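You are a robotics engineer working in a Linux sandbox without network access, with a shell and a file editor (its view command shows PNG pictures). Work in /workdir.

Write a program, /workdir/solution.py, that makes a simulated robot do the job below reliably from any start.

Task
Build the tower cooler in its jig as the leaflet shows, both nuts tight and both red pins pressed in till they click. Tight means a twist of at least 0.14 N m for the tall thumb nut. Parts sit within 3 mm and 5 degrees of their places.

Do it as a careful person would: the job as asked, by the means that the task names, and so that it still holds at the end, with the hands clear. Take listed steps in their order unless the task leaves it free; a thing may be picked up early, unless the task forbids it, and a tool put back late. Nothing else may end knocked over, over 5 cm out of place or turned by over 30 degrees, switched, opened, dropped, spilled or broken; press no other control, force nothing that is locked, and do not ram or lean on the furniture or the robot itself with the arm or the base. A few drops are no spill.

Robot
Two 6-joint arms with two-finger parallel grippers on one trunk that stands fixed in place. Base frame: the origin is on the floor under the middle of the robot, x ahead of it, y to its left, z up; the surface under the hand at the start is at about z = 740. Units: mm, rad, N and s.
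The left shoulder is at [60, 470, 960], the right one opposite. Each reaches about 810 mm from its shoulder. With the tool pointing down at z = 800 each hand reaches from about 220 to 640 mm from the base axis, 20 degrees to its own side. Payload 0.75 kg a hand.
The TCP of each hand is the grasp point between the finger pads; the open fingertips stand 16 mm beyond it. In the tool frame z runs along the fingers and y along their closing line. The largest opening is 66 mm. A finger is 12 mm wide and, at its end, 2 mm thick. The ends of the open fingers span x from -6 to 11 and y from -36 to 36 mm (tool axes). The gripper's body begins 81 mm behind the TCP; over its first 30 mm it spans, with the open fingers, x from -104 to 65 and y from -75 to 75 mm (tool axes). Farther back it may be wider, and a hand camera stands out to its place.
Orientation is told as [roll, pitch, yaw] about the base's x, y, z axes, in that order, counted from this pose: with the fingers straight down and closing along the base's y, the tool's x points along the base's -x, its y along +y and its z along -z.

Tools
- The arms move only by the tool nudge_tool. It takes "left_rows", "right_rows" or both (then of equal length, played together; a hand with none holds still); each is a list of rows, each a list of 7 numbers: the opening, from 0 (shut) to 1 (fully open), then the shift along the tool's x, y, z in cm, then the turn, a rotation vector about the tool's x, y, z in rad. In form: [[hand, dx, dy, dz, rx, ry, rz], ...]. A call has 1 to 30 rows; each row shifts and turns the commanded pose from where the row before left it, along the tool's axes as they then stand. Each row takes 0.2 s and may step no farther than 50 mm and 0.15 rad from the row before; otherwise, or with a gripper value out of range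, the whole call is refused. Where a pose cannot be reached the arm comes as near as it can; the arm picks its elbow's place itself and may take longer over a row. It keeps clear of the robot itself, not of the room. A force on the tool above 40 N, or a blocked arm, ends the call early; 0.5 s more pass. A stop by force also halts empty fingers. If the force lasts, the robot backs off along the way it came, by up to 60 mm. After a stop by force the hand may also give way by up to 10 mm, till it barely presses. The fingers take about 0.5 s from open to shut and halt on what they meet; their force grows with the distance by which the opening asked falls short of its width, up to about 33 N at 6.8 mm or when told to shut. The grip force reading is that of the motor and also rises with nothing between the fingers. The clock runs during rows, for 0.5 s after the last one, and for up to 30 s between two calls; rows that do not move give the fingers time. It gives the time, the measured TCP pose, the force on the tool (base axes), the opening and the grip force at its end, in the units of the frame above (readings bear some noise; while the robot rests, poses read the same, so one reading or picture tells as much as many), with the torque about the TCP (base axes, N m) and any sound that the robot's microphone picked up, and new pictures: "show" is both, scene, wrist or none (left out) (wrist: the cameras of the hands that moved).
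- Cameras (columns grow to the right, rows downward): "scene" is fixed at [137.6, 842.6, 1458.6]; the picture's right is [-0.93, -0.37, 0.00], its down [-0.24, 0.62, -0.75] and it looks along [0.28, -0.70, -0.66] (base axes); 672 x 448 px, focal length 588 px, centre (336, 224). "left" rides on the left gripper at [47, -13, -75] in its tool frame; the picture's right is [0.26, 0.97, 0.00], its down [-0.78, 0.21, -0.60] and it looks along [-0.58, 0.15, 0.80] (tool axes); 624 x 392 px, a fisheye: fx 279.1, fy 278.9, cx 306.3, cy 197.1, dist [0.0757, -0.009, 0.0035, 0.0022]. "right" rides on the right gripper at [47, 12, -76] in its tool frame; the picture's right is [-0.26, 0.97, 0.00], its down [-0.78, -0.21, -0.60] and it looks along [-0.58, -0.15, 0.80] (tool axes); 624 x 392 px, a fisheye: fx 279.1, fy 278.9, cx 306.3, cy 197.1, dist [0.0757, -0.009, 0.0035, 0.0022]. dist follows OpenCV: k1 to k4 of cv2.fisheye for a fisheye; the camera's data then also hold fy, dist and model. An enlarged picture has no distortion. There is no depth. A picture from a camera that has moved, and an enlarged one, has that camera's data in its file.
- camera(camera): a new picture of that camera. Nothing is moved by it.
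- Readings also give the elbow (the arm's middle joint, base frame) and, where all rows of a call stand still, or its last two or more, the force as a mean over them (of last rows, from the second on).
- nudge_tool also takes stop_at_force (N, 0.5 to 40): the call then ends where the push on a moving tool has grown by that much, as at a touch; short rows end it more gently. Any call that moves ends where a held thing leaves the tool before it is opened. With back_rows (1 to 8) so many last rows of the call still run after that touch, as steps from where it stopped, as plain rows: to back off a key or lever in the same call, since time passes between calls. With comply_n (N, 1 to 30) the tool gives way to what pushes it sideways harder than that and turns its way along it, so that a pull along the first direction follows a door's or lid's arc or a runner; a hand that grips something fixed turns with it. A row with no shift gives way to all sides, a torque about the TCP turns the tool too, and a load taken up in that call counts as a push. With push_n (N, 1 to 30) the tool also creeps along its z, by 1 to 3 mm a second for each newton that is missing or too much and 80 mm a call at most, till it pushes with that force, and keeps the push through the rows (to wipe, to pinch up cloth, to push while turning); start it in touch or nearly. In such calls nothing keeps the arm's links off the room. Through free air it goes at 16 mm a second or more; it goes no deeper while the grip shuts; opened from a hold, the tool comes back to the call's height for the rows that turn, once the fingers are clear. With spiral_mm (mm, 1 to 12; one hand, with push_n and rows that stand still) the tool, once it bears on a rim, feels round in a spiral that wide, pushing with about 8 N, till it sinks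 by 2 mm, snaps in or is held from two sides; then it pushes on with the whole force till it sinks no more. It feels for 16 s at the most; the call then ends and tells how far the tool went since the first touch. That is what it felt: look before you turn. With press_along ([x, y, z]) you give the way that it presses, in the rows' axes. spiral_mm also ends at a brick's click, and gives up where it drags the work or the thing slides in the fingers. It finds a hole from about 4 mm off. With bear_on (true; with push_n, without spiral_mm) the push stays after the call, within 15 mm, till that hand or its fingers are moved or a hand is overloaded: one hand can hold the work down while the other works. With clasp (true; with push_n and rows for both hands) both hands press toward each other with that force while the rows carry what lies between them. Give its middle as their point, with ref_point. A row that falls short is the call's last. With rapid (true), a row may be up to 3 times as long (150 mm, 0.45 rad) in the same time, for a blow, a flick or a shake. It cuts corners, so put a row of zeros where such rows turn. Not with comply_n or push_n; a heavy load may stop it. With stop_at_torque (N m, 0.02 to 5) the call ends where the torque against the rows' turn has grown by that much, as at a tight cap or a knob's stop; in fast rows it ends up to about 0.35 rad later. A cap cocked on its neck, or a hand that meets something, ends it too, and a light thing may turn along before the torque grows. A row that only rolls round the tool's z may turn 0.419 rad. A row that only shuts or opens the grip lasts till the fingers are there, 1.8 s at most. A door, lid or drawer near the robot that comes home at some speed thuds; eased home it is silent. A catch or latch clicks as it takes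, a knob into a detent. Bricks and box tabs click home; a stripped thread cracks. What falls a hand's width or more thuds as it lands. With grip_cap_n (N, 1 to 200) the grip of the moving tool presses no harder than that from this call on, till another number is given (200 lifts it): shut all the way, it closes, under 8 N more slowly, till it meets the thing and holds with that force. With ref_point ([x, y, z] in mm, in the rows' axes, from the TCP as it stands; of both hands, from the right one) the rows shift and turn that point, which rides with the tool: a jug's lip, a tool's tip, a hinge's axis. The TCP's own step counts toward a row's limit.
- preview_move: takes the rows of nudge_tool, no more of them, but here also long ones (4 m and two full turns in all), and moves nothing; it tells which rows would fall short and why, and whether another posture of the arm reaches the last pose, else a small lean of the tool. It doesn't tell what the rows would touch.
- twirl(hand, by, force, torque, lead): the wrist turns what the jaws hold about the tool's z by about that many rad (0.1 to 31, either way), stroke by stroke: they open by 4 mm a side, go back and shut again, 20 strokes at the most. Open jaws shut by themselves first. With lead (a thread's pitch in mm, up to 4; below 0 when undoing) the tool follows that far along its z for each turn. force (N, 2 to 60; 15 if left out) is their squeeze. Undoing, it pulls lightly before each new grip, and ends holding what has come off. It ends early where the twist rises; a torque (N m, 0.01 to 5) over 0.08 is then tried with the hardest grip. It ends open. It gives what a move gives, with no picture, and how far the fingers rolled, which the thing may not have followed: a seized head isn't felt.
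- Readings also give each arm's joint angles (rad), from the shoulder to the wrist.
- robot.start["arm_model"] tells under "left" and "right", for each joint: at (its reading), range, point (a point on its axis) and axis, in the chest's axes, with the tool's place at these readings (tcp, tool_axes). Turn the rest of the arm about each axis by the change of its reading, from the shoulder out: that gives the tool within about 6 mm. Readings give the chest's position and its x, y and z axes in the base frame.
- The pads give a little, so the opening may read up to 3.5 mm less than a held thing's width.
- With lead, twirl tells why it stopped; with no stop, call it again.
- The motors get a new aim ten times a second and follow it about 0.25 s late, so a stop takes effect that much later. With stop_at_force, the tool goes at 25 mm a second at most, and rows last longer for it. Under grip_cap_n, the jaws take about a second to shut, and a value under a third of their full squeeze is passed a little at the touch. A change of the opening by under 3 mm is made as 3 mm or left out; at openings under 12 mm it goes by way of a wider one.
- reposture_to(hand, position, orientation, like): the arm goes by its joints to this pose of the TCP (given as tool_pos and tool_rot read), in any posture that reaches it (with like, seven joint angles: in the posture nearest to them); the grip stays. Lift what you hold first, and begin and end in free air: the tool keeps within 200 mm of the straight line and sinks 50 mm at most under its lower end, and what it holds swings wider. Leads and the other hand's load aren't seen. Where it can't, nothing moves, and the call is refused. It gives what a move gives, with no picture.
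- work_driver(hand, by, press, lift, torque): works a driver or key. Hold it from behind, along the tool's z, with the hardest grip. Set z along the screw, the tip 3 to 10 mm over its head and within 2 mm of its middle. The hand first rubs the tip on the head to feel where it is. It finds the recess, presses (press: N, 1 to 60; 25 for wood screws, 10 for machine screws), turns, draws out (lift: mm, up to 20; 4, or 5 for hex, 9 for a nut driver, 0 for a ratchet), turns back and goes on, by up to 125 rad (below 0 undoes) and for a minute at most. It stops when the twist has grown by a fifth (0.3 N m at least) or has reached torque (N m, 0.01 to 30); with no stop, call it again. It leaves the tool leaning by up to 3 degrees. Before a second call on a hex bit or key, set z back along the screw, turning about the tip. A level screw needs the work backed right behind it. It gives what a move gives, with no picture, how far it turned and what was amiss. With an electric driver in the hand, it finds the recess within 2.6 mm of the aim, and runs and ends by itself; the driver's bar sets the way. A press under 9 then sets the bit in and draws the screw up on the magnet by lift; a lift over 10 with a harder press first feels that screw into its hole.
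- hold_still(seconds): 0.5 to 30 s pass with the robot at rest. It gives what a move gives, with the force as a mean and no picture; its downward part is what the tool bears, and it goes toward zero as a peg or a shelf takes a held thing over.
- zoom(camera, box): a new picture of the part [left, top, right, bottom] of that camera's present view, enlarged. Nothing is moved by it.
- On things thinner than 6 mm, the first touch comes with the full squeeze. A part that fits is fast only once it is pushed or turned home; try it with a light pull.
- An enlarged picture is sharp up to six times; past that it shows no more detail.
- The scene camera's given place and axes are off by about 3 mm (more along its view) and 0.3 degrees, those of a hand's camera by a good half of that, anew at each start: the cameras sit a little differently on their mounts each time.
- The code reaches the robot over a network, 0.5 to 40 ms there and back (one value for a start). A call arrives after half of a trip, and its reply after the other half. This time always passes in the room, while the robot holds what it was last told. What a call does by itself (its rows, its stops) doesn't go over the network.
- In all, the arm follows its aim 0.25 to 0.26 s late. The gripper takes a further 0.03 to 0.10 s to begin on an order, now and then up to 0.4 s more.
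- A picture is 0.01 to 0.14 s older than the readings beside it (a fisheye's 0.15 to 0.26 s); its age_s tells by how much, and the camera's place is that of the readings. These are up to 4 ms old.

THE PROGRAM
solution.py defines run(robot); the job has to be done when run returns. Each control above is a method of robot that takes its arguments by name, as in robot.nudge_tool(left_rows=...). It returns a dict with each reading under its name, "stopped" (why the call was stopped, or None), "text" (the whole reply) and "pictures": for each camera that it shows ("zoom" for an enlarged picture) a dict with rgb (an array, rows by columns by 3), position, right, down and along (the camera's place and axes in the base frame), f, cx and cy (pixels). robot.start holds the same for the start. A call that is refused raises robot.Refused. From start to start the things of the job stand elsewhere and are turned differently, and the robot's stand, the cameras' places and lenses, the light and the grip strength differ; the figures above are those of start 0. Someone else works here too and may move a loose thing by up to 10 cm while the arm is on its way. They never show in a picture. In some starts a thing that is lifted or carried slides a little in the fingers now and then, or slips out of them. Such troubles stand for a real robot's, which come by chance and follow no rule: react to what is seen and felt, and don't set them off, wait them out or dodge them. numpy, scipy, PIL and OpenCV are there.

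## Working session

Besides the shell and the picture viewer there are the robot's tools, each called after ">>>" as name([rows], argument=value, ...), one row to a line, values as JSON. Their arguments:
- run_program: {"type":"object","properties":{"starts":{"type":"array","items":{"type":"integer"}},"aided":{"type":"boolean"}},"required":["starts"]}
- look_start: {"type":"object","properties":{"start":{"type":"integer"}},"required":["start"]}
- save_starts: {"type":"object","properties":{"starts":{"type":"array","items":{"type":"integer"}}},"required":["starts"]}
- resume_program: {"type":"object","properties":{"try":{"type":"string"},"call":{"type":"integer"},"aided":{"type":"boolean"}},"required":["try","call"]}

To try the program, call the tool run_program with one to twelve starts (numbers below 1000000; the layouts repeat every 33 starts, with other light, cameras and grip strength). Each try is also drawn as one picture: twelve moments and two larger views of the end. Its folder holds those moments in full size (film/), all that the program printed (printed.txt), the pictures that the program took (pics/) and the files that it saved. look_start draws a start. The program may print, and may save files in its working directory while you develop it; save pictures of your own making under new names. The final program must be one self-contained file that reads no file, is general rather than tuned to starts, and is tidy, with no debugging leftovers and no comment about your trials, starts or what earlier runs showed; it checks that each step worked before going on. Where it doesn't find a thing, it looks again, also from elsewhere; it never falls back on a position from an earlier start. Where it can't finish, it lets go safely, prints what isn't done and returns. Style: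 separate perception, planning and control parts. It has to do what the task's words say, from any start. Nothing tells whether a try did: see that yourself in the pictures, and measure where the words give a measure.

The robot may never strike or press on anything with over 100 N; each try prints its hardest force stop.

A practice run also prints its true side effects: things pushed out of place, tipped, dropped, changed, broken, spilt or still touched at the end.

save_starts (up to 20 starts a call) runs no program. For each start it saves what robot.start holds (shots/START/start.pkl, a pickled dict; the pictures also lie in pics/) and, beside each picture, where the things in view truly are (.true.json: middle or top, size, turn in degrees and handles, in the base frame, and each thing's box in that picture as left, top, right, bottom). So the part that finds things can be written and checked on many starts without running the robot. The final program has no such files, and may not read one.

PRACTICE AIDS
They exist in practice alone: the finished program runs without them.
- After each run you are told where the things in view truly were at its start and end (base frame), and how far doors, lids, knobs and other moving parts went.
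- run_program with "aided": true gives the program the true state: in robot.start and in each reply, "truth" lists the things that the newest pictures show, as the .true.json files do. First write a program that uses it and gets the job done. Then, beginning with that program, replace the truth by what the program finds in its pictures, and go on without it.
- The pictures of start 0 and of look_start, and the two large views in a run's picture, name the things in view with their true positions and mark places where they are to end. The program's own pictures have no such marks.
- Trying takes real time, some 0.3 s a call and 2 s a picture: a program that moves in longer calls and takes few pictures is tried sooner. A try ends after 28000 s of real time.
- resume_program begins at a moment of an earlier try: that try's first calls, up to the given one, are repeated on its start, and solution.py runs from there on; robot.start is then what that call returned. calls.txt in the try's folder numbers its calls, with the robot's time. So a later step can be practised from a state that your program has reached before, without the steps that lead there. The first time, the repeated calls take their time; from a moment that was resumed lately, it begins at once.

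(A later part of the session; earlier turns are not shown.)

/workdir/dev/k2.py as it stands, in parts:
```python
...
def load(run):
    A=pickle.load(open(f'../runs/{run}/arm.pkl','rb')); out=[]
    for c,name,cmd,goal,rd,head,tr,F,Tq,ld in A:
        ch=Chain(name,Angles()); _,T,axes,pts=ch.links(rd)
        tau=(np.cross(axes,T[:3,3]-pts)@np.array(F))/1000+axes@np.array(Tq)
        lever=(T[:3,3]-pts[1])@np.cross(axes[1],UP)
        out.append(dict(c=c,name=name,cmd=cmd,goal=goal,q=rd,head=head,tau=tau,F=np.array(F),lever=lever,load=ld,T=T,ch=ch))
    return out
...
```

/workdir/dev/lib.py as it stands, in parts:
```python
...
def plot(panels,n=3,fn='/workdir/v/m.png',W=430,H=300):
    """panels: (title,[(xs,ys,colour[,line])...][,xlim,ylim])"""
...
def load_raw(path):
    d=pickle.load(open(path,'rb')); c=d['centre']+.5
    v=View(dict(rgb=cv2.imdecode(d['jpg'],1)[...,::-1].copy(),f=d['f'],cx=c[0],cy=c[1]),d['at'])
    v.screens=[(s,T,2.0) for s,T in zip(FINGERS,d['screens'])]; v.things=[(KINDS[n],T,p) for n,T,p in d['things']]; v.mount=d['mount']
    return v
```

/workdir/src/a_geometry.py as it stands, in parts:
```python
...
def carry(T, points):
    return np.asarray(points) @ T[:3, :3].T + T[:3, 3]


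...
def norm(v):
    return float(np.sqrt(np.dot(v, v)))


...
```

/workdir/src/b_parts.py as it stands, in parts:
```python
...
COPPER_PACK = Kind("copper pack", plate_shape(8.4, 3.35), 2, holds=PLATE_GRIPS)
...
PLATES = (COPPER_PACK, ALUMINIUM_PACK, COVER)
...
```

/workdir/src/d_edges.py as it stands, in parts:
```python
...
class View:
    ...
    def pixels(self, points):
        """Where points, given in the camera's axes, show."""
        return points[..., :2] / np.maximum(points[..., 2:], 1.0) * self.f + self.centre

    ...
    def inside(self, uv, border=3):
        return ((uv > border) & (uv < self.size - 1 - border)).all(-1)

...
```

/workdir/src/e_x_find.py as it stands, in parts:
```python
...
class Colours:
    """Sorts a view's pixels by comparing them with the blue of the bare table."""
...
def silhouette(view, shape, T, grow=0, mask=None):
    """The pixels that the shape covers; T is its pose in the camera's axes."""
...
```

```bash
cd /workdir; cat src/i_handle.py src/j_fasten.py
```

```text
# =====================================================================================
# Control: taking, moving and seating parts
# =====================================================================================

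class Misplaced(Mishap):
    """A thing is not where it was thought to be."""

    def __init__(self, thing):
        super().__init__(f"a {thing.kind} is not where it was")
        self.thing = thing


class Handler:
    def __init__(self, scout, planner, tower):
        self.scout, self.planner, self.tower, self.world, self.jig = scout, planner, tower, scout.world, tower.jig

    def see_closely(self, arm, thing):
        """Measure a thing anew from where the hand is."""
        world, view = self.world, arm.look(thing.middle(), max(thing.shape.radius + 22, 60 * (thing.parent is self.jig)))
        if thing.parent is None:
            world.loosen(thing, on_table(thing.T, 2.5, 6 if thing.kind.round else 2.5, 0))
        elif thing.parent is self.jig:
            self.tower.see(view, thing)
        else:
            world.observe(view, thing.parent)
        before = thing.where()
        fit = world.observe(view, thing)
        debug("pick fit", thing.kind, round(fit.score, 2), fit.samples, show(gap(before, thing.where())))
        debug_view(world, view, "pick")
        if fit.score < 0.35 and thing not in self.tower.parts.values():
            raise Misplaced(thing)

    def rise_clear(self, arm, least=20):
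        """Go straight up till the hand and its load are free of all things."""
        room, chain, T = Room(self.world, floor=TABLE - 20), arm.chain, arm.chain.pose(arm.planned())
        rise = next((height for height in range(least, 130, 5) if room.clearance(
            chain, chain.joints(shift(z=height) @ T), arm.hand.width, 8, arm.hand.load) > 7), least + 40)
        arm.line(shift(z=rise) @ T, 60)

    def pick(self, arm, thing, grip):
        world, hand, chain = self.world, arm.hand, arm.chain
        room, T = Room(world, [thing]), thing.where() @ grip.T
        before = chain.joints(T @ shift(z=-Planner.BACK_OFF))
        gap_mm = next((g for g in (8, 6.5) if room.clearance(chain, chain.joints(T), grip.width + 2 * g) > 3), Planner.PICK_GAP)
        opening = min(grip.width + 2 * gap_mm, FULL_OPENING)
        wide_view = grip.width < 20 and thing.parent is None and room.clearance(chain, before, FULL_OPENING) > 7
        arm.opening = FULL_OPENING if wide_view else opening
        arm.travel(Room(world), before)
        self.see_closely(arm, thing)
        T, arm.opening = thing.where() @ grip.T, opening
        arm.line(T @ shift(z=-28))
        free = arm.ease(T @ shift(z=-20))
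        for back in (12, 5, 0, 0, 0, 0):
            if arm.ease(T @ shift(z=-back)) > free + 4.5 or not back and norm((hand.where() - T)[:2, 3]) < 1.5:
                break
        slid = gap(T, hand.where()) * (1, 0, 1, 0, 1, 0)
        arm.set_opening(0)
        debug("gripped", hand.width, arm.reply[arm.name + "_grasp_force"], show(gap(T, hand.where())))
        if not -5 < hand.width - grip.width < 3:
            arm.set_opening(max(opening, hand.width + 8))
            arm.line(T @ shift(z=-Planner.BACK_OFF))
            raise Misplaced(thing)
        thing.T = inv(grip.T @ step(slid))
        world.put(thing, thing.T, play_in_grip(thing, (1.5, 0.8, 1.5), (1.5, 3, 2)), hand)
        self.rise_clear(arm)

    def hold_for(self, holds):
        """The best of the part's poses for the grip that it is held in, or None."""
        index = holds.cheapest()
        return index and holds.parts[index[0], index[2]]

    def release(self, arm):
        arm.set_opening(arm.hand.width + 2 * Planner.RELEASE_GAP + 2)

    def lay_down(self, arm, thing, poses):
        """Put the held part on the table or into the rack, at the best of these poses."""
        world, hand = self.world, arm.hand
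        see_load(world, arm.look(thing.middle(), thing.shape.radius + 20), thing)
        W = self.hold_for(self.planner.laying(Room(world), hand, thing.kind, poses, [Grip(inv(thing.T), hand.width, 0)]))
        if W is None:
            raise Mishap(f"the {thing.kind} cannot be put down as it is held")
        T = W @ inv(thing.T)
        arm.travel(Room(world), arm.chain.joints(shift(z=25) @ T), 0)
        free = arm.ease(shift(z=15) @ T)
        for height in (7, 1, -3, -6):
            if arm.ease(shift(z=height) @ T, height > 0) > free + 2:
                break
        W = shift(*(thing.where() - W)[:2, 3]) @ W
        self.release(arm)
        world.put(thing, W, on_table(W, 2, 3))
        arm.line(shift(z=30) @ hand.where(), 80, rest=1)

    def touch(self, hand, thing, T):
        """Bring the shut fingertips down on the thing; T is the tool's pose as the thing is thought to lie."""
        arm, on_thing = self.scout.call(hand), inv(thing.where()) @ T
        arm.opening = 30.0
        arm.travel(Room(self.world), arm.chain.joints(shift(z=30) @ T))
        self.see_closely(arm, thing)
        T, arm.opening = pose(T[:3, :3], (thing.where() @ on_thing)[:3, 3]), 0.0
        free = np.median([arm.ease(shift(z=height) @ T, height < 14) for height in (20, 14, 9, 5)])
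        for height in (2, -1, -4, -7):
            if arm.ease(shift(z=height) @ T, height > 0) > free + 2.5:
                break
        return arm, T

    def drag(self, thing):
        """Draw a thing that no grip reaches nearer, with the fingertips on its top."""
        hand, T, pull = self.planner.drag(thing)
        if hand is None:
            raise Stuck(f"a {thing.kind} is out of reach")
        debug("DRAG", thing.kind, thing.middle(), hand.name, pull, np.degrees(lean_of(T)))
        arm, _ = self.touch(hand, thing, T)
        start = hand.where()
        arm.wipe(pull, 4)
        debug("wiped", (hand.where() - start)[:3, 3], arm.force())
        self.world.put(thing, shift(*(hand.where() - start)[:2, 3]) @ thing.T, on_table(thing.T, 5, 10))
        arm.line(shift(z=35) @ hand.where(), 60)
        self.scout.find_again(thing)

    def poke(self, seat, pushes):
        """Push the seat's part down with the shut fingertips, harder each time; gives the arm and whether it clicked."""
        thing, room = self.tower.parts[seat], Room(self.world, [self.tower.parts[seat]])
        pokes = [(*best_poke(room, hand, thing.top_spots()[:1], (30 * UP, -4 * UP), 36), hand) for hand in self.world.hands]
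        _, T, hand = min(pokes, key=lambda poke: poke[0] + 0.3 * self.scout.arm_of(poke[2]).parked)
        if T is None:
            raise Mishap(f"the {thing.kind} cannot be pushed down")
        debug("poke", hand.name, np.degrees(lean_of(T)))
        arm, T = self.touch(hand, thing, T)
        for push in pushes:
            T[2, 3] = hand.where()[2, 3]
            clicked = "click" in arm.press([T] * 3, [-push * UP] * 3)["text"]
            debug("pushed", push, hand.where()[:3, 3] - thing.top_spots()[0], arm.force(), arm.reply["text"][:60], clicked)
            if clicked:
                break
        arm.line(shift(z=35) @ T, 60)
        arm.set_opening(30)
        return arm, clicked

    def line_up(self, arm, thing, seat):
        """Bring the held part over its seat and measure both; gives the twin of the seat's pose that it faces."""
        world, hand, chain = self.world, arm.hand, arm.chain
        W = self.hold_for(self.planner.seating(Room(world), hand, seat, self.jig.T @ seat.T, [Grip(inv(thing.T), hand.width, 0)]))
        if W is None:
            raise Mishap(f"the {thing.kind} cannot be seated as it is held")
        target = inv(self.jig.T) @ W
        T = self.jig.T @ shift(seat.aside, 0, seat.entry + 28) @ target @ inv(thing.T)
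        if thing.kind in PLATES:
            beside = shift(*(-40 * unit(T[:3, 0] * (1, 1, 0)))) @ T
            T = beside if np.isfinite(chain.strain(beside)) else T
        arm.travel(Room(world), chain.joints(T))
        self.measure(arm, thing, seat)
        return target

    def measure(self, arm, thing, seat):
        """Measure the held part and the tower in one picture; gives how far the seat's mouth is off its place."""
        seat_middle = carry(self.jig.T @ seat.T, (0, 0, seat.entry / 2))
        view = arm.look((thing.middle() + seat_middle) / 2, max(thing.shape.radius + 15, 60))
        see_load(self.world, view, thing)
        self.tower.see(view)
        bias = self.tower.bias(view, seat)
        debug_view(self.world, view, "over")
        return bias

    def insert(self, arm, thing, seat, target):
        """Lower the held part into its seat till it meets something or may be let go; gives how much is missing."""
        def tool(height, x=0.0, y=0.0, yaw=0.0):
            return self.jig.T @ shift(x, y, height) @ target @ pose(rot_z(yaw)) @ inv(thing.T)

        def offset():
            found = (inv(self.jig.T) @ thing.where() - target)[:3, 3]
            debug("  at", found, np.degrees(gap(self.jig.T @ target, thing.where())[3:]), arm.force(), arm.hand.width)
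            return found

        def rub(height, size, push):
            turn = np.linspace(0, 4 * np.pi, 13)
            ways = np.c_[np.cos(turn), np.sin(turn), rad(0.5) * np.sin(1.5 * turn)] * size * np.abs(np.sin(turn / 4))[:, None] ** 0.5
            arm.press([tool(height, *way) for way in ways], [np.r_[0.2 * way[:2], -push] for way in ways])
            debug("rubbed", size)

        chain, room = arm.chain, Room(self.world)
        lowest = next((h for h in np.arange(0, seat.short, 2.0)
                       if room.clearance(chain, chain.joints(tool(h)), arm.hand.width + 8, 3) > 1.5), seat.short)
        arm.line(tool(seat.entry + 23), 80)
        free = [arm.ease(tool(seat.entry + 17)), arm.ease(tool(seat.entry + 12))]
        target = shift(*self.measure(arm, thing, seat)) @ target
        free.append(arm.ease(tool(seat.entry + 8)))
        for aim in seat.entry + np.array([5, 4, 3.2, 2.4, 1.6]):
            free.append(arm.ease(tool(aim)))
            now = offset()
            if norm(now[:2]) < 0.9 or now[2] < seat.entry + 1.2:
                break
        now, free, rubs, push = now[2], np.median(free), 0, 0.0
        while aim > -9 and now > lowest + (2.2 if push > 2.5 else 1 if lowest else -5):
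            aim -= min(4.5 if now > seat.entry - 6 or now < 16 else 8, max(now - lowest, 3))
            push = arm.ease(tool(aim), push < 1.5) - free
            now = before = offset()[2]
            if push > 3 and now > lowest + 2.2 or now - aim > 12:
                if rubs < 2:
                    rubs += 1
                    rub(now, 1 + rubs, 2 + rubs)
                    now, push = offset()[2], arm.force()[2] - free
                    aim = now - max(push, 1.5)
                if now > before - 1 and rubs == 2:
                    break
        return now - lowest

    def seat_part(self, arm, thing, seat):
        target = self.line_up(arm, thing, seat)
        for _ in range(3):
            if -3.5 < self.insert(arm, thing, seat, target) < min(3.5, 0.45 * seat.entry):
                self.release(arm)
                self.tower.enter(seat, thing, target)
                arm.line(shift(z=35) @ arm.hand.where(), 80, rest=1)
                return
            arm.line(self.jig.T @ shift(z=seat.entry + 30) @ target @ inv(thing.T), 60)
        arm.hand.shunned.append(self.jig.T @ target @ inv(thing.T))
        raise Mishap(f"the {thing.kind} would not go into its seat")

    def inspect(self, arm, seat, height):
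        """Whether the seat's part is this high over its home; in doubt, it is looked at from elsewhere too."""
        tower, thing, earlier = self.tower, self.tower.parts[seat], [arm.hand.where()]
        radius = max(thing.shape.radius + 20, 70)
        if tower.locate(arm.look(thing.middle(), radius), seat, [height]) and tower.sits(seat, height):
            return True
        for _ in range(3):
            view = self.scout.visit(arm.hand, thing.middle(), 200, radius + 20, earlier)
            earlier.append(arm.hand.where())
            if view and tower.locate(view, seat, np.arange(0, seat.travel + seat.entry + 3, 3)):
                return tower.sits(seat, height)
        raise Misplaced(tower.parts.pop(seat))


# =====================================================================================
# Control: turning a nut
# =====================================================================================

TIGHT, BEARING, FREE_RUNNING = 0.24, 0.15, 0.07


def wring(arm, T, span):
    """Turn the nut at T: by long strokes till it bears, then by steps of a few degrees, in which
    the pads do not creep and the twist (N m) can be read. Gives whether it became tight."""
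    def squeeze_and_roll(opening, angle, **options):
        reply = arm.roll(opening, angle, **options)
        debug("wrung", round(turned / 6.283, 2), round(np.degrees(angle)), round(arm.twist(), 3), arm.hand.width, arm.reply[arm.name + "_grasp_force"], arm.force(), bool(reply["stopped"]))
        if arm.hand.width < NUT_HEAD - 4:
            arm.roll(wide, 0.0)
            raise Mishap("the fingers have missed a nut")
        return reply

    wide, turned, short_strokes, twist = NUT_HEAD + 6, 0.0, 0, 0.0
    arm.poise(T)
    for dry in range(8):
        arm.roll(wide, (-1) ** dry * min(span / 2, rad(20)))
        if arm.centre(T) < 1.5 and dry > 1:
            break
    while twist < TIGHT and turned < 11 * 2 * np.pi and short_strokes < 24:
        arm.roll(wide, -rad(6) if twist > FREE_RUNNING else -span / 2)
        arm.centre(T @ shift(z=1.5 * (short_strokes > 8)))
        if twist > FREE_RUNNING:
            short_strokes, twist = short_strokes + 1, 0.0
            for angle in rad([-2, 2, 6]):
                if twist < TIGHT:
                    squeeze_and_roll(0.0, angle)
                    twist = max(twist, arm.twist())
        else:
            stopped = squeeze_and_roll(NUT_HEAD - 4.5 if turned < 2 * np.pi else 0.0, span / 2, stop_at_torque=BEARING)["stopped"]
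            turned, twist = turned + span, BEARING if stopped or arm.twist() > 0.1 else 0.0
    arm.roll(wide, 0.0)
    return twist >= TIGHT


def screw_down(handler, seat):
    """Tighten the nut that stands on its stud; gives the arm and whether the nut became tight."""
    world, jig, nut = handler.world, handler.jig, handler.tower.parts[seat]
    hand, tools = best_stroke(world, nut, (jig.T @ seat.home)[:3, 3])
    if hand is None:
        raise Stuck("there is no room to turn a nut")
    span = rad(5) * (len(tools) - 1)
    middle, arm = inv(jig.T) @ tools[0] @ pose(rot_z(span / 2)), handler.scout.call(hand)
    debug("screw", hand.name, np.degrees(span), np.degrees(lean_of(middle)))
    arm.opening = NUT_HEAD + 6
    arm.travel(Room(world), arm.chain.joints(jig.T @ middle @ shift(z=-38)))
    handler.see_closely(arm, nut)
    middle = shift(*np.clip((nut.T - nut.home)[:2, 3], -1, 1)) @ middle
    for back in (26, 18, 11, 6, 2, 0):
        arm.ease(jig.T @ middle @ shift(z=-back), back < 18)
    tight = wring(arm, jig.T @ middle, min(span, rad(120)))
    arm.line(hand.where() @ shift(z=-35), 60)
    arm.line(shift(z=10) @ hand.where(), 60, rest=1)
    return arm, tight
```

```bash
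cd /workdir; cat src/k_job.py; cat dev/x_dbg.py dev/x_run1.py; cat dev/build.py; cat dev/lg; cat dev/ed.py
```

```text
# =====================================================================================
# The job, step by step
# =====================================================================================

class Job:
    def __init__(self, robot):
        self.robot, self.world, self.to_do = robot, World(robot.start), leaflet_steps()
        self.arms = [Arm(robot, self.world, hand) for hand in self.world.hands]
        self.scout = Scout(self.world, self.arms)
        self.planner = Planner(self.world, self.scout.table)
        self.tower = self.handler = None

    def persist(self, action, *args, tries=8):
        """Do the action; after a mishap, find out how things stand and do it again."""
        trouble = None
        for _ in range(tries):
            try:
                if trouble:
                    self.recover(trouble)
                return action(*args)
            except (Mishap, self.robot.Refused) as mishap:
                print(f"{mishap}; trying again")
                debug("TROUBLE", repr(mishap))
                trouble = mishap
        raise Stuck(str(trouble))

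    def recover(self, trouble):
        """Free the hands, and find what has gone astray."""
        astray = [trouble.thing] if isinstance(trouble, Misplaced) else []
        for arm in self.arms:
            if arm.parked or self.handler is None:
                continue
            load = arm.hand.load
            arm.reposture(arm.hand.reading)
            if load and not arm.holds():
                astray += self.account_for(load)
            self.handler.rise_clear(arm)
            if arm.hand.load:
                self.handler.lay_down(arm, load, self.planner.resting_poses(Room(self.world), load, load.middle()))
        for thing in astray:
            self.scout.find_again(thing)

    def account_for(self, thing):
        """A part that has slipped is looked for in its seat if it was over it; else it is astray."""
        seat, T = self.to_do[0], inv(self.tower.jig.T) @ thing.where()
        target = min(seat.T @ seat.kind.twins, key=lambda twin: norm(gap(twin, T)[3:]))
        if thing.kind is seat.kind and norm((T - target)[:2, 3]) < 4:
            self.tower.enter(seat, thing, target)
            return []
        self.world.forget(thing)
        return [thing]

    def loose(self, kind):
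        """The parts of the kind that are still to be built in; one that is stuck in the jig comes first."""
        things = [thing for thing in self.world.all(kind) if thing not in self.tower.parts.values()]
        return [thing for thing in things if thing.parent is self.tower.jig] or things

    def make_way(self):
        """Move the parts that the growing tower would shut in to where they can be reached."""
        for index, seat in enumerate(self.to_do):
            if self.to_do[index - 1].kind is not seat.kind:
                for thing in self.loose(seat.kind):
                    move = self.planner.rescue(thing, seat, self.to_do[:index])
                    if move:
                        debug("RESCUE", thing.kind, thing.middle(), move.hand.name, move.target[:3, 3])
                        arm = self.scout.call(move.hand)
                        self.handler.pick(arm, thing, move.grip)
                        self.handler.lay_down(arm, thing, [move.target])

    def fetch(self, seat):
        """Get a part for the seat into a grip in which it can be seated."""
        for _ in range(8):
            self.scout.seek(seat.kind, sum(other.kind is seat.kind for other in self.tower.parts) + 1)
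            thing, move, direct = self.planner.choose(self.loose(seat.kind), seat)
            if move is None:
                self.handler.drag(thing)
                continue
            debug("MOVE", thing.kind, thing.middle(), move.hand.name, "direct" if direct else "relay", round(move.cost, 1), "lean", np.degrees(lean_of(thing.where() @ move.grip.T)).round(), np.degrees(lean_of(move.grip.T)).round())
            arm = self.scout.call(move.hand)
            self.handler.pick(arm, thing, move.grip)
            if direct:
                return arm, thing
            self.handler.lay_down(arm, thing, [move.target])
        raise Stuck(f"the {seat.kind} could not be brought within reach")

    def fit_part(self, seat):
        """Seat the next part, fasten it if it is a nut or pin, and check it."""
        handler, tower = self.handler, self.tower
        if seat not in tower.parts:
            handler.seat_part(*self.fetch(seat), seat)
        arm = next((arm for arm in self.arms if not arm.parked), self.arms[0])
        placed = handler.inspect(arm, seat, seat.travel) or seat.travel and tower.sits(seat)
        if seat.kind is NUT:
            arm, tight = screw_down(handler, seat)
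            if not tight:
                raise Mishap("a nut has not become tight")
        elif seat.kind is PIN:
            arm, clicked = handler.poke(seat, (8, 14, 20, 26, 31))
            if not clicked:
                raise Mishap("a pin has not clicked")
        elif placed:
            return
        else:
            arm, _ = handler.poke(seat, (4, 7))
        if not handler.inspect(arm, seat, 0.0):
            if not seat.travel:
                tower.parts.pop(seat)
            raise Mishap(f"the {seat.kind} does not sit in its place")

    def prepare(self):
        self.persist(self.scout.survey, tries=2)
        self.tower = Tower(self.world)
        self.handler = Handler(self.scout, self.planner, self.tower)
        self.persist(self.make_way)

    def build(self):
        self.prepare()
        while self.to_do:
            self.persist(self.fit_part, self.to_do[0])
            self.to_do.pop(0)

    def withdraw(self):
        """Put down what is still held, and take both hands away."""
        for arm in self.arms:
            try:
                if arm.hand.load:
                    self.recover(None)
                self.scout.park(arm)
            except (Mishap, Stuck, self.robot.Refused) as trouble:
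                print(trouble)
import pickle, time, os, sys, traceback
np.set_printoptions(precision=2,suppress=True,linewidth=200)
_LOG=[None]; _ST=dict(calls=0,t=0.0,views=0,job=None,t0=time.time())
def debug(*a):
    if _LOG[0] is None: _LOG[0]=open('log.txt','w',buffering=1)
    print('[%d %.0f]'%(_ST['calls'],_ST['t']),*a,file=_LOG[0])
def show(d): return np.r_[d[:3],np.degrees(d[3:])].round(1)
def debug_view(world,v,tag):
    im=(255*(v.rgb/255.)**.7).astype('u1'); shown=[]
    for t in world.things:
        if t.kind is LEAFLET or (isinstance(t.parent,Hand) and t.parent is not v.hand): continue
        T=world.expect(v,t)[0]
        m=carry(T,t.shape.middle)
        if m[2]<0 or np.abs(v.pixels(m)-312).max()>312+t.shape.radius*v.f/max(m[2],20): continue
        shown.append((t.kind.name,T,'held' if t.parent is v.hand else t.parent and t.parent.kind.name))
        P,uv,n,_=edge_samples(v,t.shape,T,world.in_front(v,t.shape,T,(t,)),count=500,pitch=5)
        for x,y in uv.round().astype(int): im[y:y+2,x:x+1]=(0,255,0) if t.parent is v.hand else (255,0,255)
    cv2.putText(im,'%d %s'%(_ST['calls'],tag),(4,16),0,.6,(255,255,0),2)
    os.makedirs('ov',exist_ok=True); _ST['views']+=1
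    cv2.imwrite('ov/%04d_%s%d.jpg'%(_ST['calls'],tag,_ST['views']%10),im[...,::-1],[1,92])
    os.makedirs('raw',exist_ok=True)
    pickle.dump(dict(jpg=cv2.imencode('.jpg',v.rgb[...,::-1],[1,95])[1],f=v.f,centre=v.centre,at=v.at,things=shown,screens=[T for _,T,_ in v.screens],hand=v.hand.name,mount=v.hand.mount.T),open('raw/%04d_%s%d.pkl'%(_ST['calls'],tag,_ST['views']%10),'wb'))
class Spy:
    def __init__(self,robot): self.r=robot; self.start=robot.start; self.Refused=robot.Refused
    def __getattr__(self,name):
        def call(**k):
            out=getattr(self.r,name)(**k); _ST['calls']+=1; _ST['t']=out.get('t',_ST['t']); _ST['last']=out
            extra={a:b for a,b in out.items() if not a.startswith(('left_','right_','chest')) and a not in('t','text','pictures','truth','stopped') and 'joints allow' not in a and 'times; it' not in a}
            if extra: debug('EXTRA',name,extra)
            if out.get('stopped'): debug('STOPPED',name,out['stopped'])
            return out
        return call
_KINDS={k.name:k for k in FIXTURES+PARTS}
class _P(pickle.Pickler):
    def persistent_id(self,o):
        if isinstance(o,Spy): return ('robot',)
        if isinstance(o,Kind): return ('kind',o.name)
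        if isinstance(o,type) and o.__name__ in globals() and globals()[o.__name__] is o and o.__module__==Kind.__module__: return ('class',o.__name__)
        for k in _KINDS.values():
            if o is k.shape: return ('shape',k.name)
    def reducer_override(self,o):
        c=type(o)
        if not isinstance(o,type) and c.__module__==Kind.__module__ and c is not Kind and hasattr(o,'__dict__') and not callable(o):
            return object.__new__,(c,),o.__dict__
        return NotImplemented
def save_state(job,name):
    for a in job.arms: a.reply={k:v for k,v in a.reply.items() if k not in('pictures','truth','arm_model')}
    with open(name,'wb') as f: _P(f).dump((job,_ST['calls']))
def load_state(name,robot):
    class U(pickle.Unpickler):
        def persistent_load(self,p): return robot if p[0]=='robot' else _KINDS[p[1]] if p[0]=='kind' else _KINDS[p[1]].shape if p[0]=='shape' else globals()[p[1]]
    job,_ST['calls']=U(open(name,'rb')).load()
    for h in job.world.hands: h.chain.offset=h.offset
    return job
def checkpoint(job):
    n=19-len(job.to_do); save_state(job,'ck_%02d.pkl'%n); debug('CHECKPOINT',n,'call',_ST['calls'],'cpu %.0f'%time.process_time(),'wall %.0f'%(time.time()-_ST['t0']))

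_ARM=[]
def debug_arm(a):
    _ARM.append((_ST['calls'],a.name,a.command.copy(),a.goal.copy(),a.hand.reading.copy(),a.heading.copy(),a.trailing(a.goal),a.reply[a.name+'_force'],a.reply[a.name+'_torque'],a.hand.load and a.hand.load.kind.name))
def begin(robot):
    """A fresh job, or the one named in resume.txt when the robot's clock has run."""
    if robot.start.get('t',0)>1:
        job=load_state(open('/workdir/resume.txt').read().strip(),robot); debug('RESUMED',len(job.to_do)); job.to_do=leaflet_steps()[19-len(job.to_do):]
        for a in job.arms: a.reply=dict(a.reply,**robot.start)
        if not hasattr(job,'scene_lens'): job.scene_lens=pickle.load(open('/workdir/shots/%s/start.pkl'%open('/workdir/resume.txt').read().split('start')[1].split('/')[0],'rb'))['pictures']['scene']
        return job,False
    job=Job(robot); job.scene_lens={k:v for k,v in robot.start['pictures']['scene'].items() if k!='rgb'}
    return job,True
def finish():
    pickle.dump(_ARM,open('arm.pkl','wb'))

def peek(job,tag,point,radius=60):
    import json
    lens=job.scene_lens
    C=camera_pose(lens); m=carry(inv(C),point); uv=m[:2]/m[2]*lens['f']+(lens['cx'],lens['cy']); h=radius*lens['f']/m[2]
    im=job.robot.zoom(camera='scene',box=[float(v) for v in (uv[0]-h,uv[1]-h,uv[0]+h,uv[1]+h)])['pictures']['zoom']['rgb']
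    im=(255*(im/255.)**.8).astype('u1'); cv2.putText(im,'%d %s'%(_ST['calls'],tag),(4,16),0,.6,(255,255,0),2)
    os.makedirs('ov',exist_ok=True); cv2.imwrite('ov/%04d_peek.jpg'%_ST['calls'],im[...,::-1],[1,92])
def run(robot):
    robot=Spy(robot); job,fresh=begin(robot)
    try:
        if fresh:
            job.prepare()
            for h in job.world.hands: debug(h.name,np.degrees(h.offset.value),show(gap(h.given_mount,h.mount.T)))
        while job.to_do:
            checkpoint(job)
            job.persist(job.fit_part,job.to_do[0],tries=5); job.to_do.pop(0)
            peek(job,'done',job.tower.jig.T[:3,3]+(0,0,70),110)
        checkpoint(job)
    except Exception as e:
        debug(traceback.format_exc()); print(repr(e), 'at step', 19-len(job.to_do))
    try: job.withdraw()
    except Exception as e: debug(traceback.format_exc()); print(repr(e))
    finish()
"""build.py [driver.py]: concatenate src/*.py (and a dev driver) into solution.py"""
import glob, sys
text = ''.join(open(f).read() for f in sorted(glob.glob('/workdir/src/*.py')))
for f in sys.argv[1:]: text += '\n\n' + open('/workdir/dev/' + f).read()
compile(text, 'solution.py', 'exec')
open('/workdir/solution.py', 'w').write(text)
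print(len(text.splitlines()), 'lines')
#!/bin/bash
# lg run start [from-regex] : short log
grep -v -e blob -e "joints allow" -e "times; it" /workdir/runs/$1_start$2/log.txt | sed 's/  */ /g' | cut -c1-200
def sub(path, old, new):
    p='/workdir/src/'+path; s=open(p).read()
    assert s.count(old)==1,(s.count(old),old[:70]); open(p,'w').write(s.replace(old,new))
def cut(path, start, end, new):
    """Replace from `start` up to (not including) `end`; end=None means to the end of the file."""
    p='/workdir/src/'+path; s=open(p).read()
    assert s.count(start)==1,(s.count(start),start); a=s.index(start); b=len(s) if end is None else s.index(end,a+1)
    open(p,'w').write(s[:a]+new+s[b:])
```

```bash
cd /workdir; cat dev/ovm.py; for s in 2 16; do echo == $s; grep -v -e "joints allow" runs/022_start$s/log.txt | sed 's/  */ /g' | cut -c1-140 | head -60; ls runs/022_start$s/ov | tr '\n' ' '; done
```

```text
"""ovm.py run start call call ... [-s size] : montage of overlay pictures -> v/m.png"""
import sys,glob,cv2,numpy as np
a=sys.argv[1:]; size=480
if '-s' in a: i=a.index('-s'); size=int(a[i+1]); del a[i:i+2]
fs=[]; run,start=a[0],a[1]
for c in a[2:]:
    if c.startswith('s') and c[1:].isdigit(): start=c[1:]; continue
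    fs+=sorted(glob.glob(f'/workdir/runs/{run}_start{start}/ov/'+('%04d_*'%int(c) if c.isdigit() else '*'+c+'*')))
ims=[cv2.imread(f) for f in fs]; ims=[cv2.resize(i,(size,int(size*i.shape[0]/i.shape[1])),interpolation=cv2.INTER_AREA if size<i.shape[1] else cv2.INTER_CUBIC) for i in ims]
H=max(i.shape[0] for i in ims); ims=[np.pad(i,((0,H-i.shape[0]),(0,0),(0,0))) for i in ims]
n=max(1,min(len(ims),1900//size if len(ims)!=4 else (4 if size<=475 else 2)))
while len(ims)%n: ims.append(ims[0]*0)
cv2.imwrite('/workdir/v/m.png',np.vstack([np.hstack(ims[i:i+n]) for i in range(0,len(ims),n)])); print([f.split('/')[-1] for f in fs])
== 2
[5 6] blob [264. 292.] 17840 jig 0.72 0.72 [468. -58.]
[23 38] blob [324. 329.] 17920 jig 0.65 0.65 [461. -56.]
[37 58] leaflet 0.9872792
[37 58] blob [393. 375.] 7944 pipe rack 0.65 0.65 [ 530. -247.]
[37 58] blob [297. 387.] 5680 copper pack 0.83 0.87 [295. 71.]
[37 58] blob [281. 275.] 4796 aluminium pack 0.95 0.95 [374. 125.]
[37 58] blob [129. 254.] 4498 aluminium pack 0.82 0.82 [331. 241.]
[37 58] blob [397. 434.] 4374 cover 0.73 0.73 [297. -27.]
[37 58] blob [530. 459.] 3234 base 0.67 0.67 [ 336. -168.]
[37 58] blob [158. 49.] 2277 thumb nut 0.3 0.54 [441. 250.]
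[37 58] blob [589. 78.] 1583 thumb nut 0.32 0.52 [591. -24.]
[37 58] blob [439. 371.] 4178 aluminium pack 0.77 0.77 [610. -43.]
[37 58] blob [308. 311.] 3846 pin block 0.31 0.43 [581. 90.]
[37 58] blob [ 51. 336.] 3051 aluminium pack 0.81 0.81 [477. 266.]
[37 58] blob [489. 435.] 345 red pin 0.83 0.83 [ 579. -112.]
[37 58] blob [459. 245.] 4622 copper pack 0.91 0.91 [479. 383.]
[37 58] blob [445. 262.] 4034 bridge 0.76 0.76 [ 388. -281.]
[37 58] blob [583. 189.] 2604 fan 0.59 0.59 [ 429. -366.]
[37 58] blob [607. 362.] 417 thumb nut 0.58 0.59 [ 335. -437.]
[37 58] blob [538. 318.] 326 red pin 0.78 0.78 [ 343. -356.]
[37 58] blob [ 53. 374.] 3248 pin block 0.37 0.39 [596. 78.]
[37 58] blob [582. 28.] 421 thumb nut 0.22 0.47 [ 729. -402.]
[37 58] blob [307. 397.] 3086 pin block 0.67 0.67 [ 557. -403.]
[37 58] blob [ 95. 227.] 2559 fan 0.67 0.67 [ 757. -395.]
[37 58] blob [375. 525.] 1859 fan 0.61 0.72 [ 431. -362.]
[37 58] blob [312. 516.] 539 thumb nut 0.32 0.53 [ 277. -278.]
[37 58] blob [340. 366.] 485 thumb nut 0.37 0.54 [ 334. -442.]
[47 97] blob [303. 327.] 487 thumb nut 0.63 0.63 [ 279. -270.]
[84 175] Traceback (most recent call last):
 File "solution.py", line 2542, in run
 job.prepare()
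 ~~~~~~~~~~~^^
 File "solution.py", line 2435, in prepare
 self.persist(self.scout.survey, tries=2)
 ~~~~~~~~~~~~^^^^^^^^^^^^^^^^^^^^^^^^^^^^
 File "solution.py", line 2344, in persist
 return action(*args)
 File "solution.py", line 1971, in survey
 self.seek(kind, kind.count, needed=kind not in (LEAFLET, BLOCK))
 ~~~~~~~~~^^^^^^^^^^^^^^^^^^^^^^^^^^^^^^^^^^^^^^^^^^^^^^^^^^^^^^^
 File "solution.py", line 2023, in seek
 raise Stuck(f"a {kind} was not found")
<run_path>.Stuck: a aluminium pack was not found

0007_calibrate1.jpg 0010_calibrate2.jpg 0012_calibrate3.jpg 0025_calibrate4.jpg 0027_calibrate5.jpg 0029_calibrate6.jpg 0037_survey0.jpg 0037_survey1.jpg 0037_survey2.jpg 0037_survey3.jpg 0037_survey4.jpg 0037_survey7.jpg 0037_survey8.jpg 0037_survey9.jpg 0040_scan5.jpg 0042_scan6.jpg 0044_scan7.jpg 0047_scan8.jpg 0050_scan9.jpg 0052_scan0.jpg 0054_scan1.jpg 0056_scan2.jpg 0060_scan3.jpg 0062_scan4.jpg 0064_scan5.jpg 0066_scan6.jpg 0069_scan7.jpg 0071_scan8.jpg 0073_scan9.jpg 0075_scan0.jpg 0078_scan1.jpg 0080_scan2.jpg 0082_scan3.jpg 0084_scan4.jpg == 16
[5 6] blob [288. 341.] 21535 jig 0.73 0.74 [504. -14.]
[23 38] blob [264. 340.] 23377 jig 0.71 0.71 [506. -4.]
[37 58] leaflet 0.96977663
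[37 58] blob [182. 76.] 7980 pipe rack 0.69 0.69 [ 580. -198.]
[37 58] blob [248. 268.] 11988 aluminium pack 0.69 0.92 [441. 196.]
[37 58] blob [208. 299.] 7087 bridge 0.2 0.33 [361. 203.]
[37 58] blob [382. 143.] 4455 aluminium pack 0.9 0.9 [526. 198.]
[37 58] blob [321. 438.] 4444 cover 0.78 0.78 [341. 56.]
[37 58] blob [531. 144.] 4128 aluminium pack 0.85 0.85 [619. 123.]
[37 58] blob [393. 420.] 4023 bridge 0.83 0.83 [406. 24.]
[37 58] blob [96. 54.] 3345 pin block 0.24 0.27 [413. 347.]
[37 58] blob [379. 503.] 350 red pin 0.71 0.71 [333. -50.]
[37 58] blob [565. 430.] 336 red pin 0.81 0.81 [540. -84.]
[37 58] blob [ 67. 234.] 4423 copper pack 0.9 0.9 [595. 316.]
[37 58] blob [62. 48.] 283 thumb nut 0.23 0.31 [696. 361.]
[37 58] blob [375. 308.] 4405 aluminium pack 0.84 0.84 [700. 383.]
[37 58] blob [170. 531.] 983 pin block 0.36 0.51 [418. 348.]
[37 58] blob [315. 537.] 4448 base 0.19 0.22 [313. 206.]
[37 58] blob [332. 376.] 4242 pin block 0.36 0.44 [411. 375.]
[37 58] blob [342. 328.] 4220 base 0.77 0.77 [ 380. -148.]
[37 58] blob [393. 55.] 1820 fan 0.84 0.84 [ 470. -276.]
[37 58] blob [183. 598.] 1525 copper pack 0.9 0.9 [341. 208.]
[37 58] blob [557. 82.] 386 thumb nut 0.43 0.57 [ 664. -326.]
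[37 58] blob [306. 392.] 2985 pin block 0.73 0.73 [ 606. -354.]
[37 58] blob [236. 353.] 421 thumb nut 0.48 0.7 [ 658. -329.]
[37 58] blob [209. 330.] 2300 fan 0.76 0.76 [ 469. -379.]
[37 58] blob [400. 188.] 427 thumb nut 0.54 0.54 [ 378. -516.]
[81 164] Traceback (most recent call last):
 File "solution.py", line 2542, in run
 job.prepare()
 ~~~~~~~~~~~^^
 File "solution.py", line 2435, in prepare
 self.persist(self.scout.survey, tries=2)
 ~~~~~~~~~~~~^^^^^^^^^^^^^^^^^^^^^^^^^^^^
 File "solution.py", line 2344, in persist
 return action(*args)
 File "solution.py", line 1971, in survey
 self.seek(kind, kind.count, needed=kind not in (LEAFLET, BLOCK))
 ~~~~~~~~~^^^^^^^^^^^^^^^^^^^^^^^^^^^^^^^^^^^^^^^^^^^^^^^^^^^^^^^
 File "solution.py", line 2023, in seek
 raise Stuck(f"a {kind} was not found")
<run_path>.Stuck: a aluminium pack was not found

0007_calibrate1.jpg 0010_calibrate2.jpg 0012_calibrate3.jpg 0025_calibrate4.jpg 0027_calibrate5.jpg 0029_calibrate6.jpg 0037_survey0.jpg 0037_survey1.jpg 0037_survey2.jpg 0037_survey3.jpg 0037_survey4.jpg 0037_survey7.jpg 0037_survey8.jpg 0037_survey9.jpg 0040_scan5.jpg 0042_scan6.jpg 0044_scan7.jpg 0046_scan8.jpg 0048_scan9.jpg 0050_scan0.jpg 0052_scan1.jpg 0055_scan2.jpg 0057_scan3.jpg 0060_scan4.jpg 0062_scan5.jpg 0066_scan6.jpg 0068_scan7.jpg 0070_scan8.jpg 0072_scan9.jpg 0075_scan0.jpg 0077_scan1.jpg 0079_scan2.jpg 0081_scan3.jpg 
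```

```bash
cd /workdir; cat dev/lib.py | head -80; python3 - <<'E'
import json,glob
for s in (2,16):
    seen={}
    for f in glob.glob(f'shots/{s}/pics/*.true.json'):
        d=json.load(open(f))
        L=d if isinstance(d,list) else d.get('things',d)
        for t in L:
            seen[t.get('name')]=t
    print(s,[(k,[round(x) for x in (v.get('middle') or v.get('top'))[:2]]) for k,v in seen.items()])
E
```

```text
import glob, os, pickle, sys, time
os.environ['OPENBLAS_NUM_THREADS']='1'
for _f in sorted(glob.glob('/workdir/src/*.py')): exec(compile(open(_f).read(),_f,'exec'))
np.set_printoptions(precision=2,suppress=True,linewidth=200)
def mont(ims,n,fn,scale=1):
    H=max(i.shape[0] for i in ims); W=max(i.shape[1] for i in ims)
    ims=[np.pad(i,((0,H-i.shape[0]),(0,W-i.shape[1]),(0,0))) for i in ims]
    while len(ims)%n: ims.append(ims[0]*0)
    m=np.vstack([np.hstack(ims[i:i+n]) for i in range(0,len(ims),n)])
    if scale!=1: m=cv2.resize(m,None,fx=scale,fy=scale,interpolation=cv2.INTER_AREA if scale<1 else cv2.INTER_CUBIC)
    cv2.imwrite(fn,m[...,::-1])
def gam(im,g=0.6): return (255*(im/255.)**g).astype('u1')
def campose(p): 
    R=np.array([p['right'],p['down'],p['along']]).T; u,_,v=np.linalg.svd(R); return pose(u@v,p['position'])
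def draw(im,view,shape,T,others=(),col=(255,0,255),k=1):
    P,uv,n,_=edge_samples(view,shape,T,others,count=1500,pitch=4/k)
    for u in (uv+.5)*k-.5:
        x,y=int(round(u[0])),int(round(u[1])); im[y,x]=col
    return im
def load5(s): return pickle.load(open(f'/workdir/runs/005_start{s}/data.pkl','rb'))
DEBUG=[0]
def debug(*a):
    if DEBUG[0]: print(*a)
def mkview(world,rec):
    tag,h,reading,width,pic=rec[:5]
    hand=[x for x in world.hands if x.name==h][0]
    v=View(pic,None); v.hand,v.reading=hand,reading
    v.screens=[(shape,inv(hand.mount.T)@T,2.0) for shape,T in fingers_at(width)]
    world.aim_view(v); return v
def overlay(world,v,things=None):
    im=gam(v.rgb,.7).copy()
    for t in things or world.things:
        if isinstance(t.parent,Hand) and t.parent is not v.hand: continue
        T=world.expect(v,t)[0]
        try: draw(im,v,t.shape,T,world.in_front(v,t.shape,T,(t,)))
        except Exception as e: pass
    return im
def load_ck(path):
    g=globals(); src=open('/workdir/dev/x_dbg.py').read(); keep={k:g[k] for k in ('debug','debug_view','show') if k in g}
    exec(src,g); g.update(keep); return load_state(path,None)
def plot(panels,n=3,fn='/workdir/v/m.png',W=430,H=300):
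    """panels: (title,[(xs,ys,colour[,line])...][,xlim,ylim])"""
    ims=[]; C=dict(r=(220,0,0),g=(0,150,0),b=(0,0,230),k=(0,0,0),m=(200,0,200),o=(255,140,0),c=(0,170,170))
    for p in panels:
        im=np.full((H,W,3),255,'u1'); X=np.concatenate([np.asarray(s[0],float) for s in p[1]]); Y=np.concatenate([np.asarray(s[1],float) for s in p[1]])
        xl=p[2] if len(p)>2 and p[2] else (X.min(),X.max()+1e-9); yl=p[3] if len(p)>3 and p[3] else (Y.min(),Y.max()+1e-9)
        f=lambda x,y:(int(40+(x-xl[0])/(xl[1]-xl[0])*(W-50)),int(H-22-(y-yl[0])/(yl[1]-yl[0])*(H-42)))
        for lim,hor in((xl,0),(yl,1)):
            st=10**np.floor(np.log10((lim[1]-lim[0])/3)); st*=5 if (lim[1]-lim[0])/st>20 else 2 if (lim[1]-lim[0])/st>9 else 1
            for v in np.arange(np.ceil(lim[0]/st)*st,lim[1],st):
                a,b=(f(xl[0],v),f(xl[1],v)) if hor else (f(v,yl[0]),f(v,yl[1])); cv2.line(im,a,b,(225,225,225))
                cv2.putText(im,'%g'%round(v,6),(2,a[1]+4) if hor else (a[0]-10,H-6),0,.38,(0,0,0))
        for s in p[1]:
            pts=[f(x,y) for x,y in zip(s[0],s[1]) if np.isfinite(x+y)]
            for q in pts: cv2.circle(im,q,1 if len(pts)>150 else 2,C[s[2]],-1)
            if len(s)>3: cv2.polylines(im,[np.array(pts)],False,C[s[2]])
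        cv2.putText(im,p[0],(50,14),0,.5,(0,0,0)); ims.append(im)
    mont(ims,n,fn)
KINDS={k.name:k for k in FIXTURES+PARTS}
def load_raw(path):
    d=pickle.load(open(path,'rb')); c=d['centre']+.5
    v=View(dict(rgb=cv2.imdecode(d['jpg'],1)[...,::-1].copy(),f=d['f'],cx=c[0],cy=c[1]),d['at'])
    v.screens=[(s,T,2.0) for s,T in zip(FINGERS,d['screens'])]; v.things=[(KINDS[n],T,p) for n,T,p in d['things']]; v.mount=d['mount']
    return vTraceback (most recent call last):
  File "<stdin>", line 9, in <module>
TypeError: 'NoneType' object is not subscriptable
```

```bash
cd /workdir; python3 dev/ovm.py 022 2 survey -s 475
```

```text
['0037_survey0.jpg', '0037_survey1.jpg', '0037_survey2.jpg', '0037_survey3.jpg', '0037_survey4.jpg', '0037_survey7.jpg', '0037_survey8.jpg', '0037_survey9.jpg']
```

View /workdir/v/m.png

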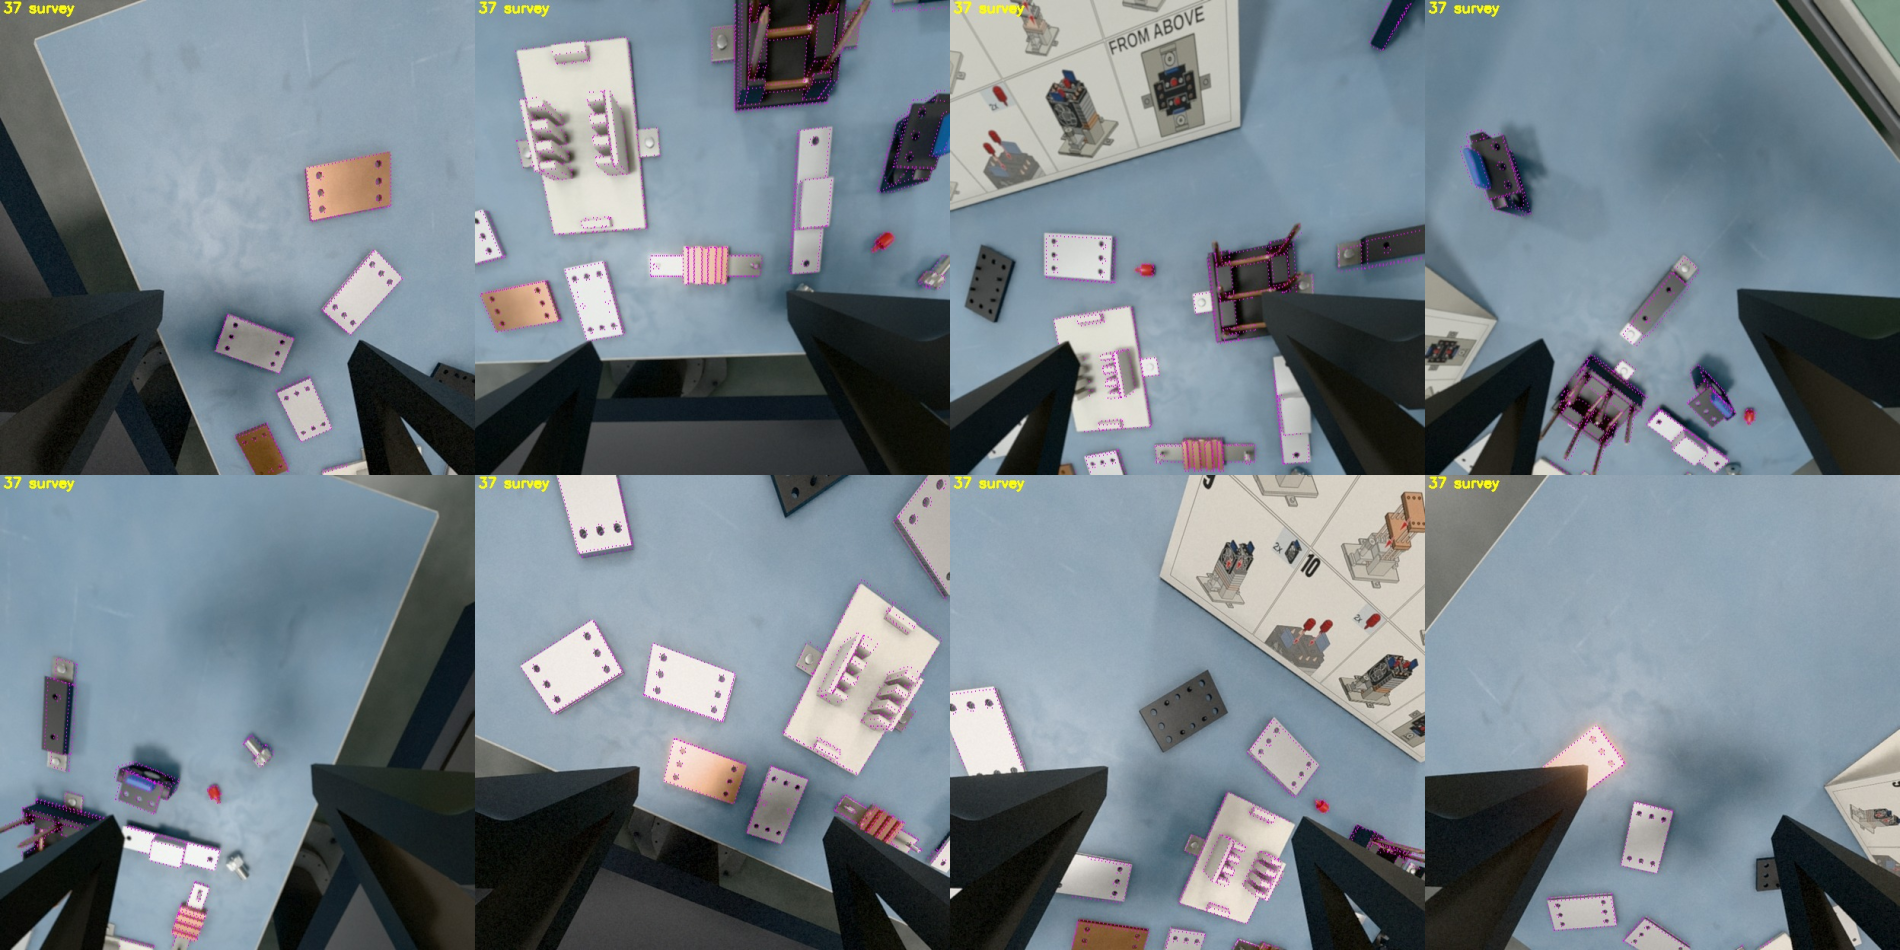

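```bash
cd /workdir; ls shots/2/pics; python3 -c "
import json
d=json.load(open('shots/2/pics/000_scene.true.json'))
print(type(d), (d if isinstance(d,list) else list(d.items()))[:3])
" | cut -c1-900; ls runs | tail -40 | tr '\n' ' '
```

```text
000_left.json
000_left.png
000_left.true.json
000_right.json
000_right.png
000_right.true.json
000_scene.json
000_scene.png
000_scene.true.json
<class 'dict'> [('time_s', 0.0), ('things', [{'name': 'grooved base', 'centre': [338.0, -171.0, 755.0], 'size': [40.0, 132.0, 31.0], 'yaw': -3.0, 'tilt': 0, 'foot_top_z': [740.0, 771.0], 'box': [282, 251, 317, 299]}, {'name': 'u-shaped heat pipe', 'centre': [493.0, -250.0, 799.0], 'size': [72.0, 6.0, 109.0], 'yaw': -90.0, 'tilt': 1, 'foot_top_z': [744.0, 853.0], 'box': [366, 231, 386, 273]}, {'name': 'u-shaped heat pipe', 'centre': [531.0, -250.0, 799.0], 'size': [72.0, 6.0, 109.0], 'yaw': -90.0, 'tilt': 1, 'foot_top_z': [744.0, 853.0], 'box': [379, 224, 401, 266]}, {'name': 'u-shaped heat pipe', 'centre': [567.0, -250.0, 799.0], 'size': [72.0, 6.0, 109.0], 'yaw': -90.0, 'tilt': 1, 'foot_top_z': [744.0, 853.0], 'box': [392, 217, 414, 259]}, {'name': 'clamp bridge', 'centre': [390.0, -284.0, 758.0], 'size': [30.0, 132.0, 36.0], 'yaw': -89.0, 'tilt': 0, 'foot_top_z': [740.0, 776.0], 'box':
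006_start16 006_start17 006_start3 006_start5 006_start8 007_start1 008_start1 008_start5 008_start7 009_start1 009_start5 009_start7 010_start7 011_start7 012_start7 013_start7 014_start7 015_start18 015_start4 015_start7 015_start9 016_start7 017_start9 018_start4 019_start4 020_start4 021_start10 021_start4 021_start7 021_start9 022_start0 022_start1 022_start10 022_start16 022_start17 022_start2 022_start4 022_start7 022_start8 022_start9 
```

```bash
cd /workdir; cat > dev/p1.py <<'E'
from lib import *
import json
def truth(s):
    out={}
    for f in glob.glob(f'/workdir/shots/{s}/pics/*.true.json'):
        for t in json.load(open(f))['things']: out[tuple(t['centre'])]=t['name']
    return out
names=set(); rows=[]
for d in sorted(glob.glob('/workdir/runs/02[12]_start*'))+sorted(glob.glob('/workdir/runs/015_start*')):
    s=int(d.split('start')[1]); tr=truth(s); names|=set(tr.values())
    for f in sorted(glob.glob(d+'/raw/*survey*')+glob.glob(d+'/raw/*scan*')[:6]+glob.glob(d+'/raw/*pick*')):
        try: v=load_raw(f)
        except Exception as e: continue
        if not any(k in PLATES and p is None for k,T,p in v.things): continue
        c=Colours(v); fing=np.zeros(v.rgb.shape[:2],'u1')
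        for sh,T,_ in v.screens: silhouette(v,sh,T,8,fing)
        for k,T,p in v.things:
            if k not in PLATES or p is not None: continue
            m=carry(v.at@T,k.shape.middle); key=min(tr,key=lambda c:norm(np.array(c[:2])-m[:2]))
            name=tr[key] if norm(np.array(key[:2])-m[:2])<25 else '?'+k.name
            if v.inside(v.pixels(carry(T,k.shape.corners))).mean()<.7: continue
            ins=silhouette(v,COPPER_PACK.shape,T)>0; sh=ins&(fing==0)
            if sh.sum()<.5*ins.sum(): continue
            rows.append((d[-10:],key,name,k.name,np.median(c.light[sh]),np.median(c.warmth[sh])-c.white,'pick' in f,np.median(c.warmth[sh])))
print(names); pickle.dump(rows,open('/tmp/rows.pkl','wb'))
def col(n): return 'r' if 'copper' in n else 'k' if 'cover' in n else 'b'
plot([('pick' if pk else 'far',[([r[4] for r in rows if col(r[2])==c and r[6]==pk],[r[5] for r in rows if col(r[2])==c and r[6]==pk],c) for c in 'rkb' if any(col(r[2])==c and r[6]==pk for r in rows)]) for pk in (False,True)],2,W=600,H=450)
E
cd dev; python3 p1.py
```

```text
{'aluminium fin pack', 'top cover', 'copper fin pack', 'grooved base', 'clip-on fan', 'u-shaped heat pipe', 'clamp bridge', 'tall thumb nut'}
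```

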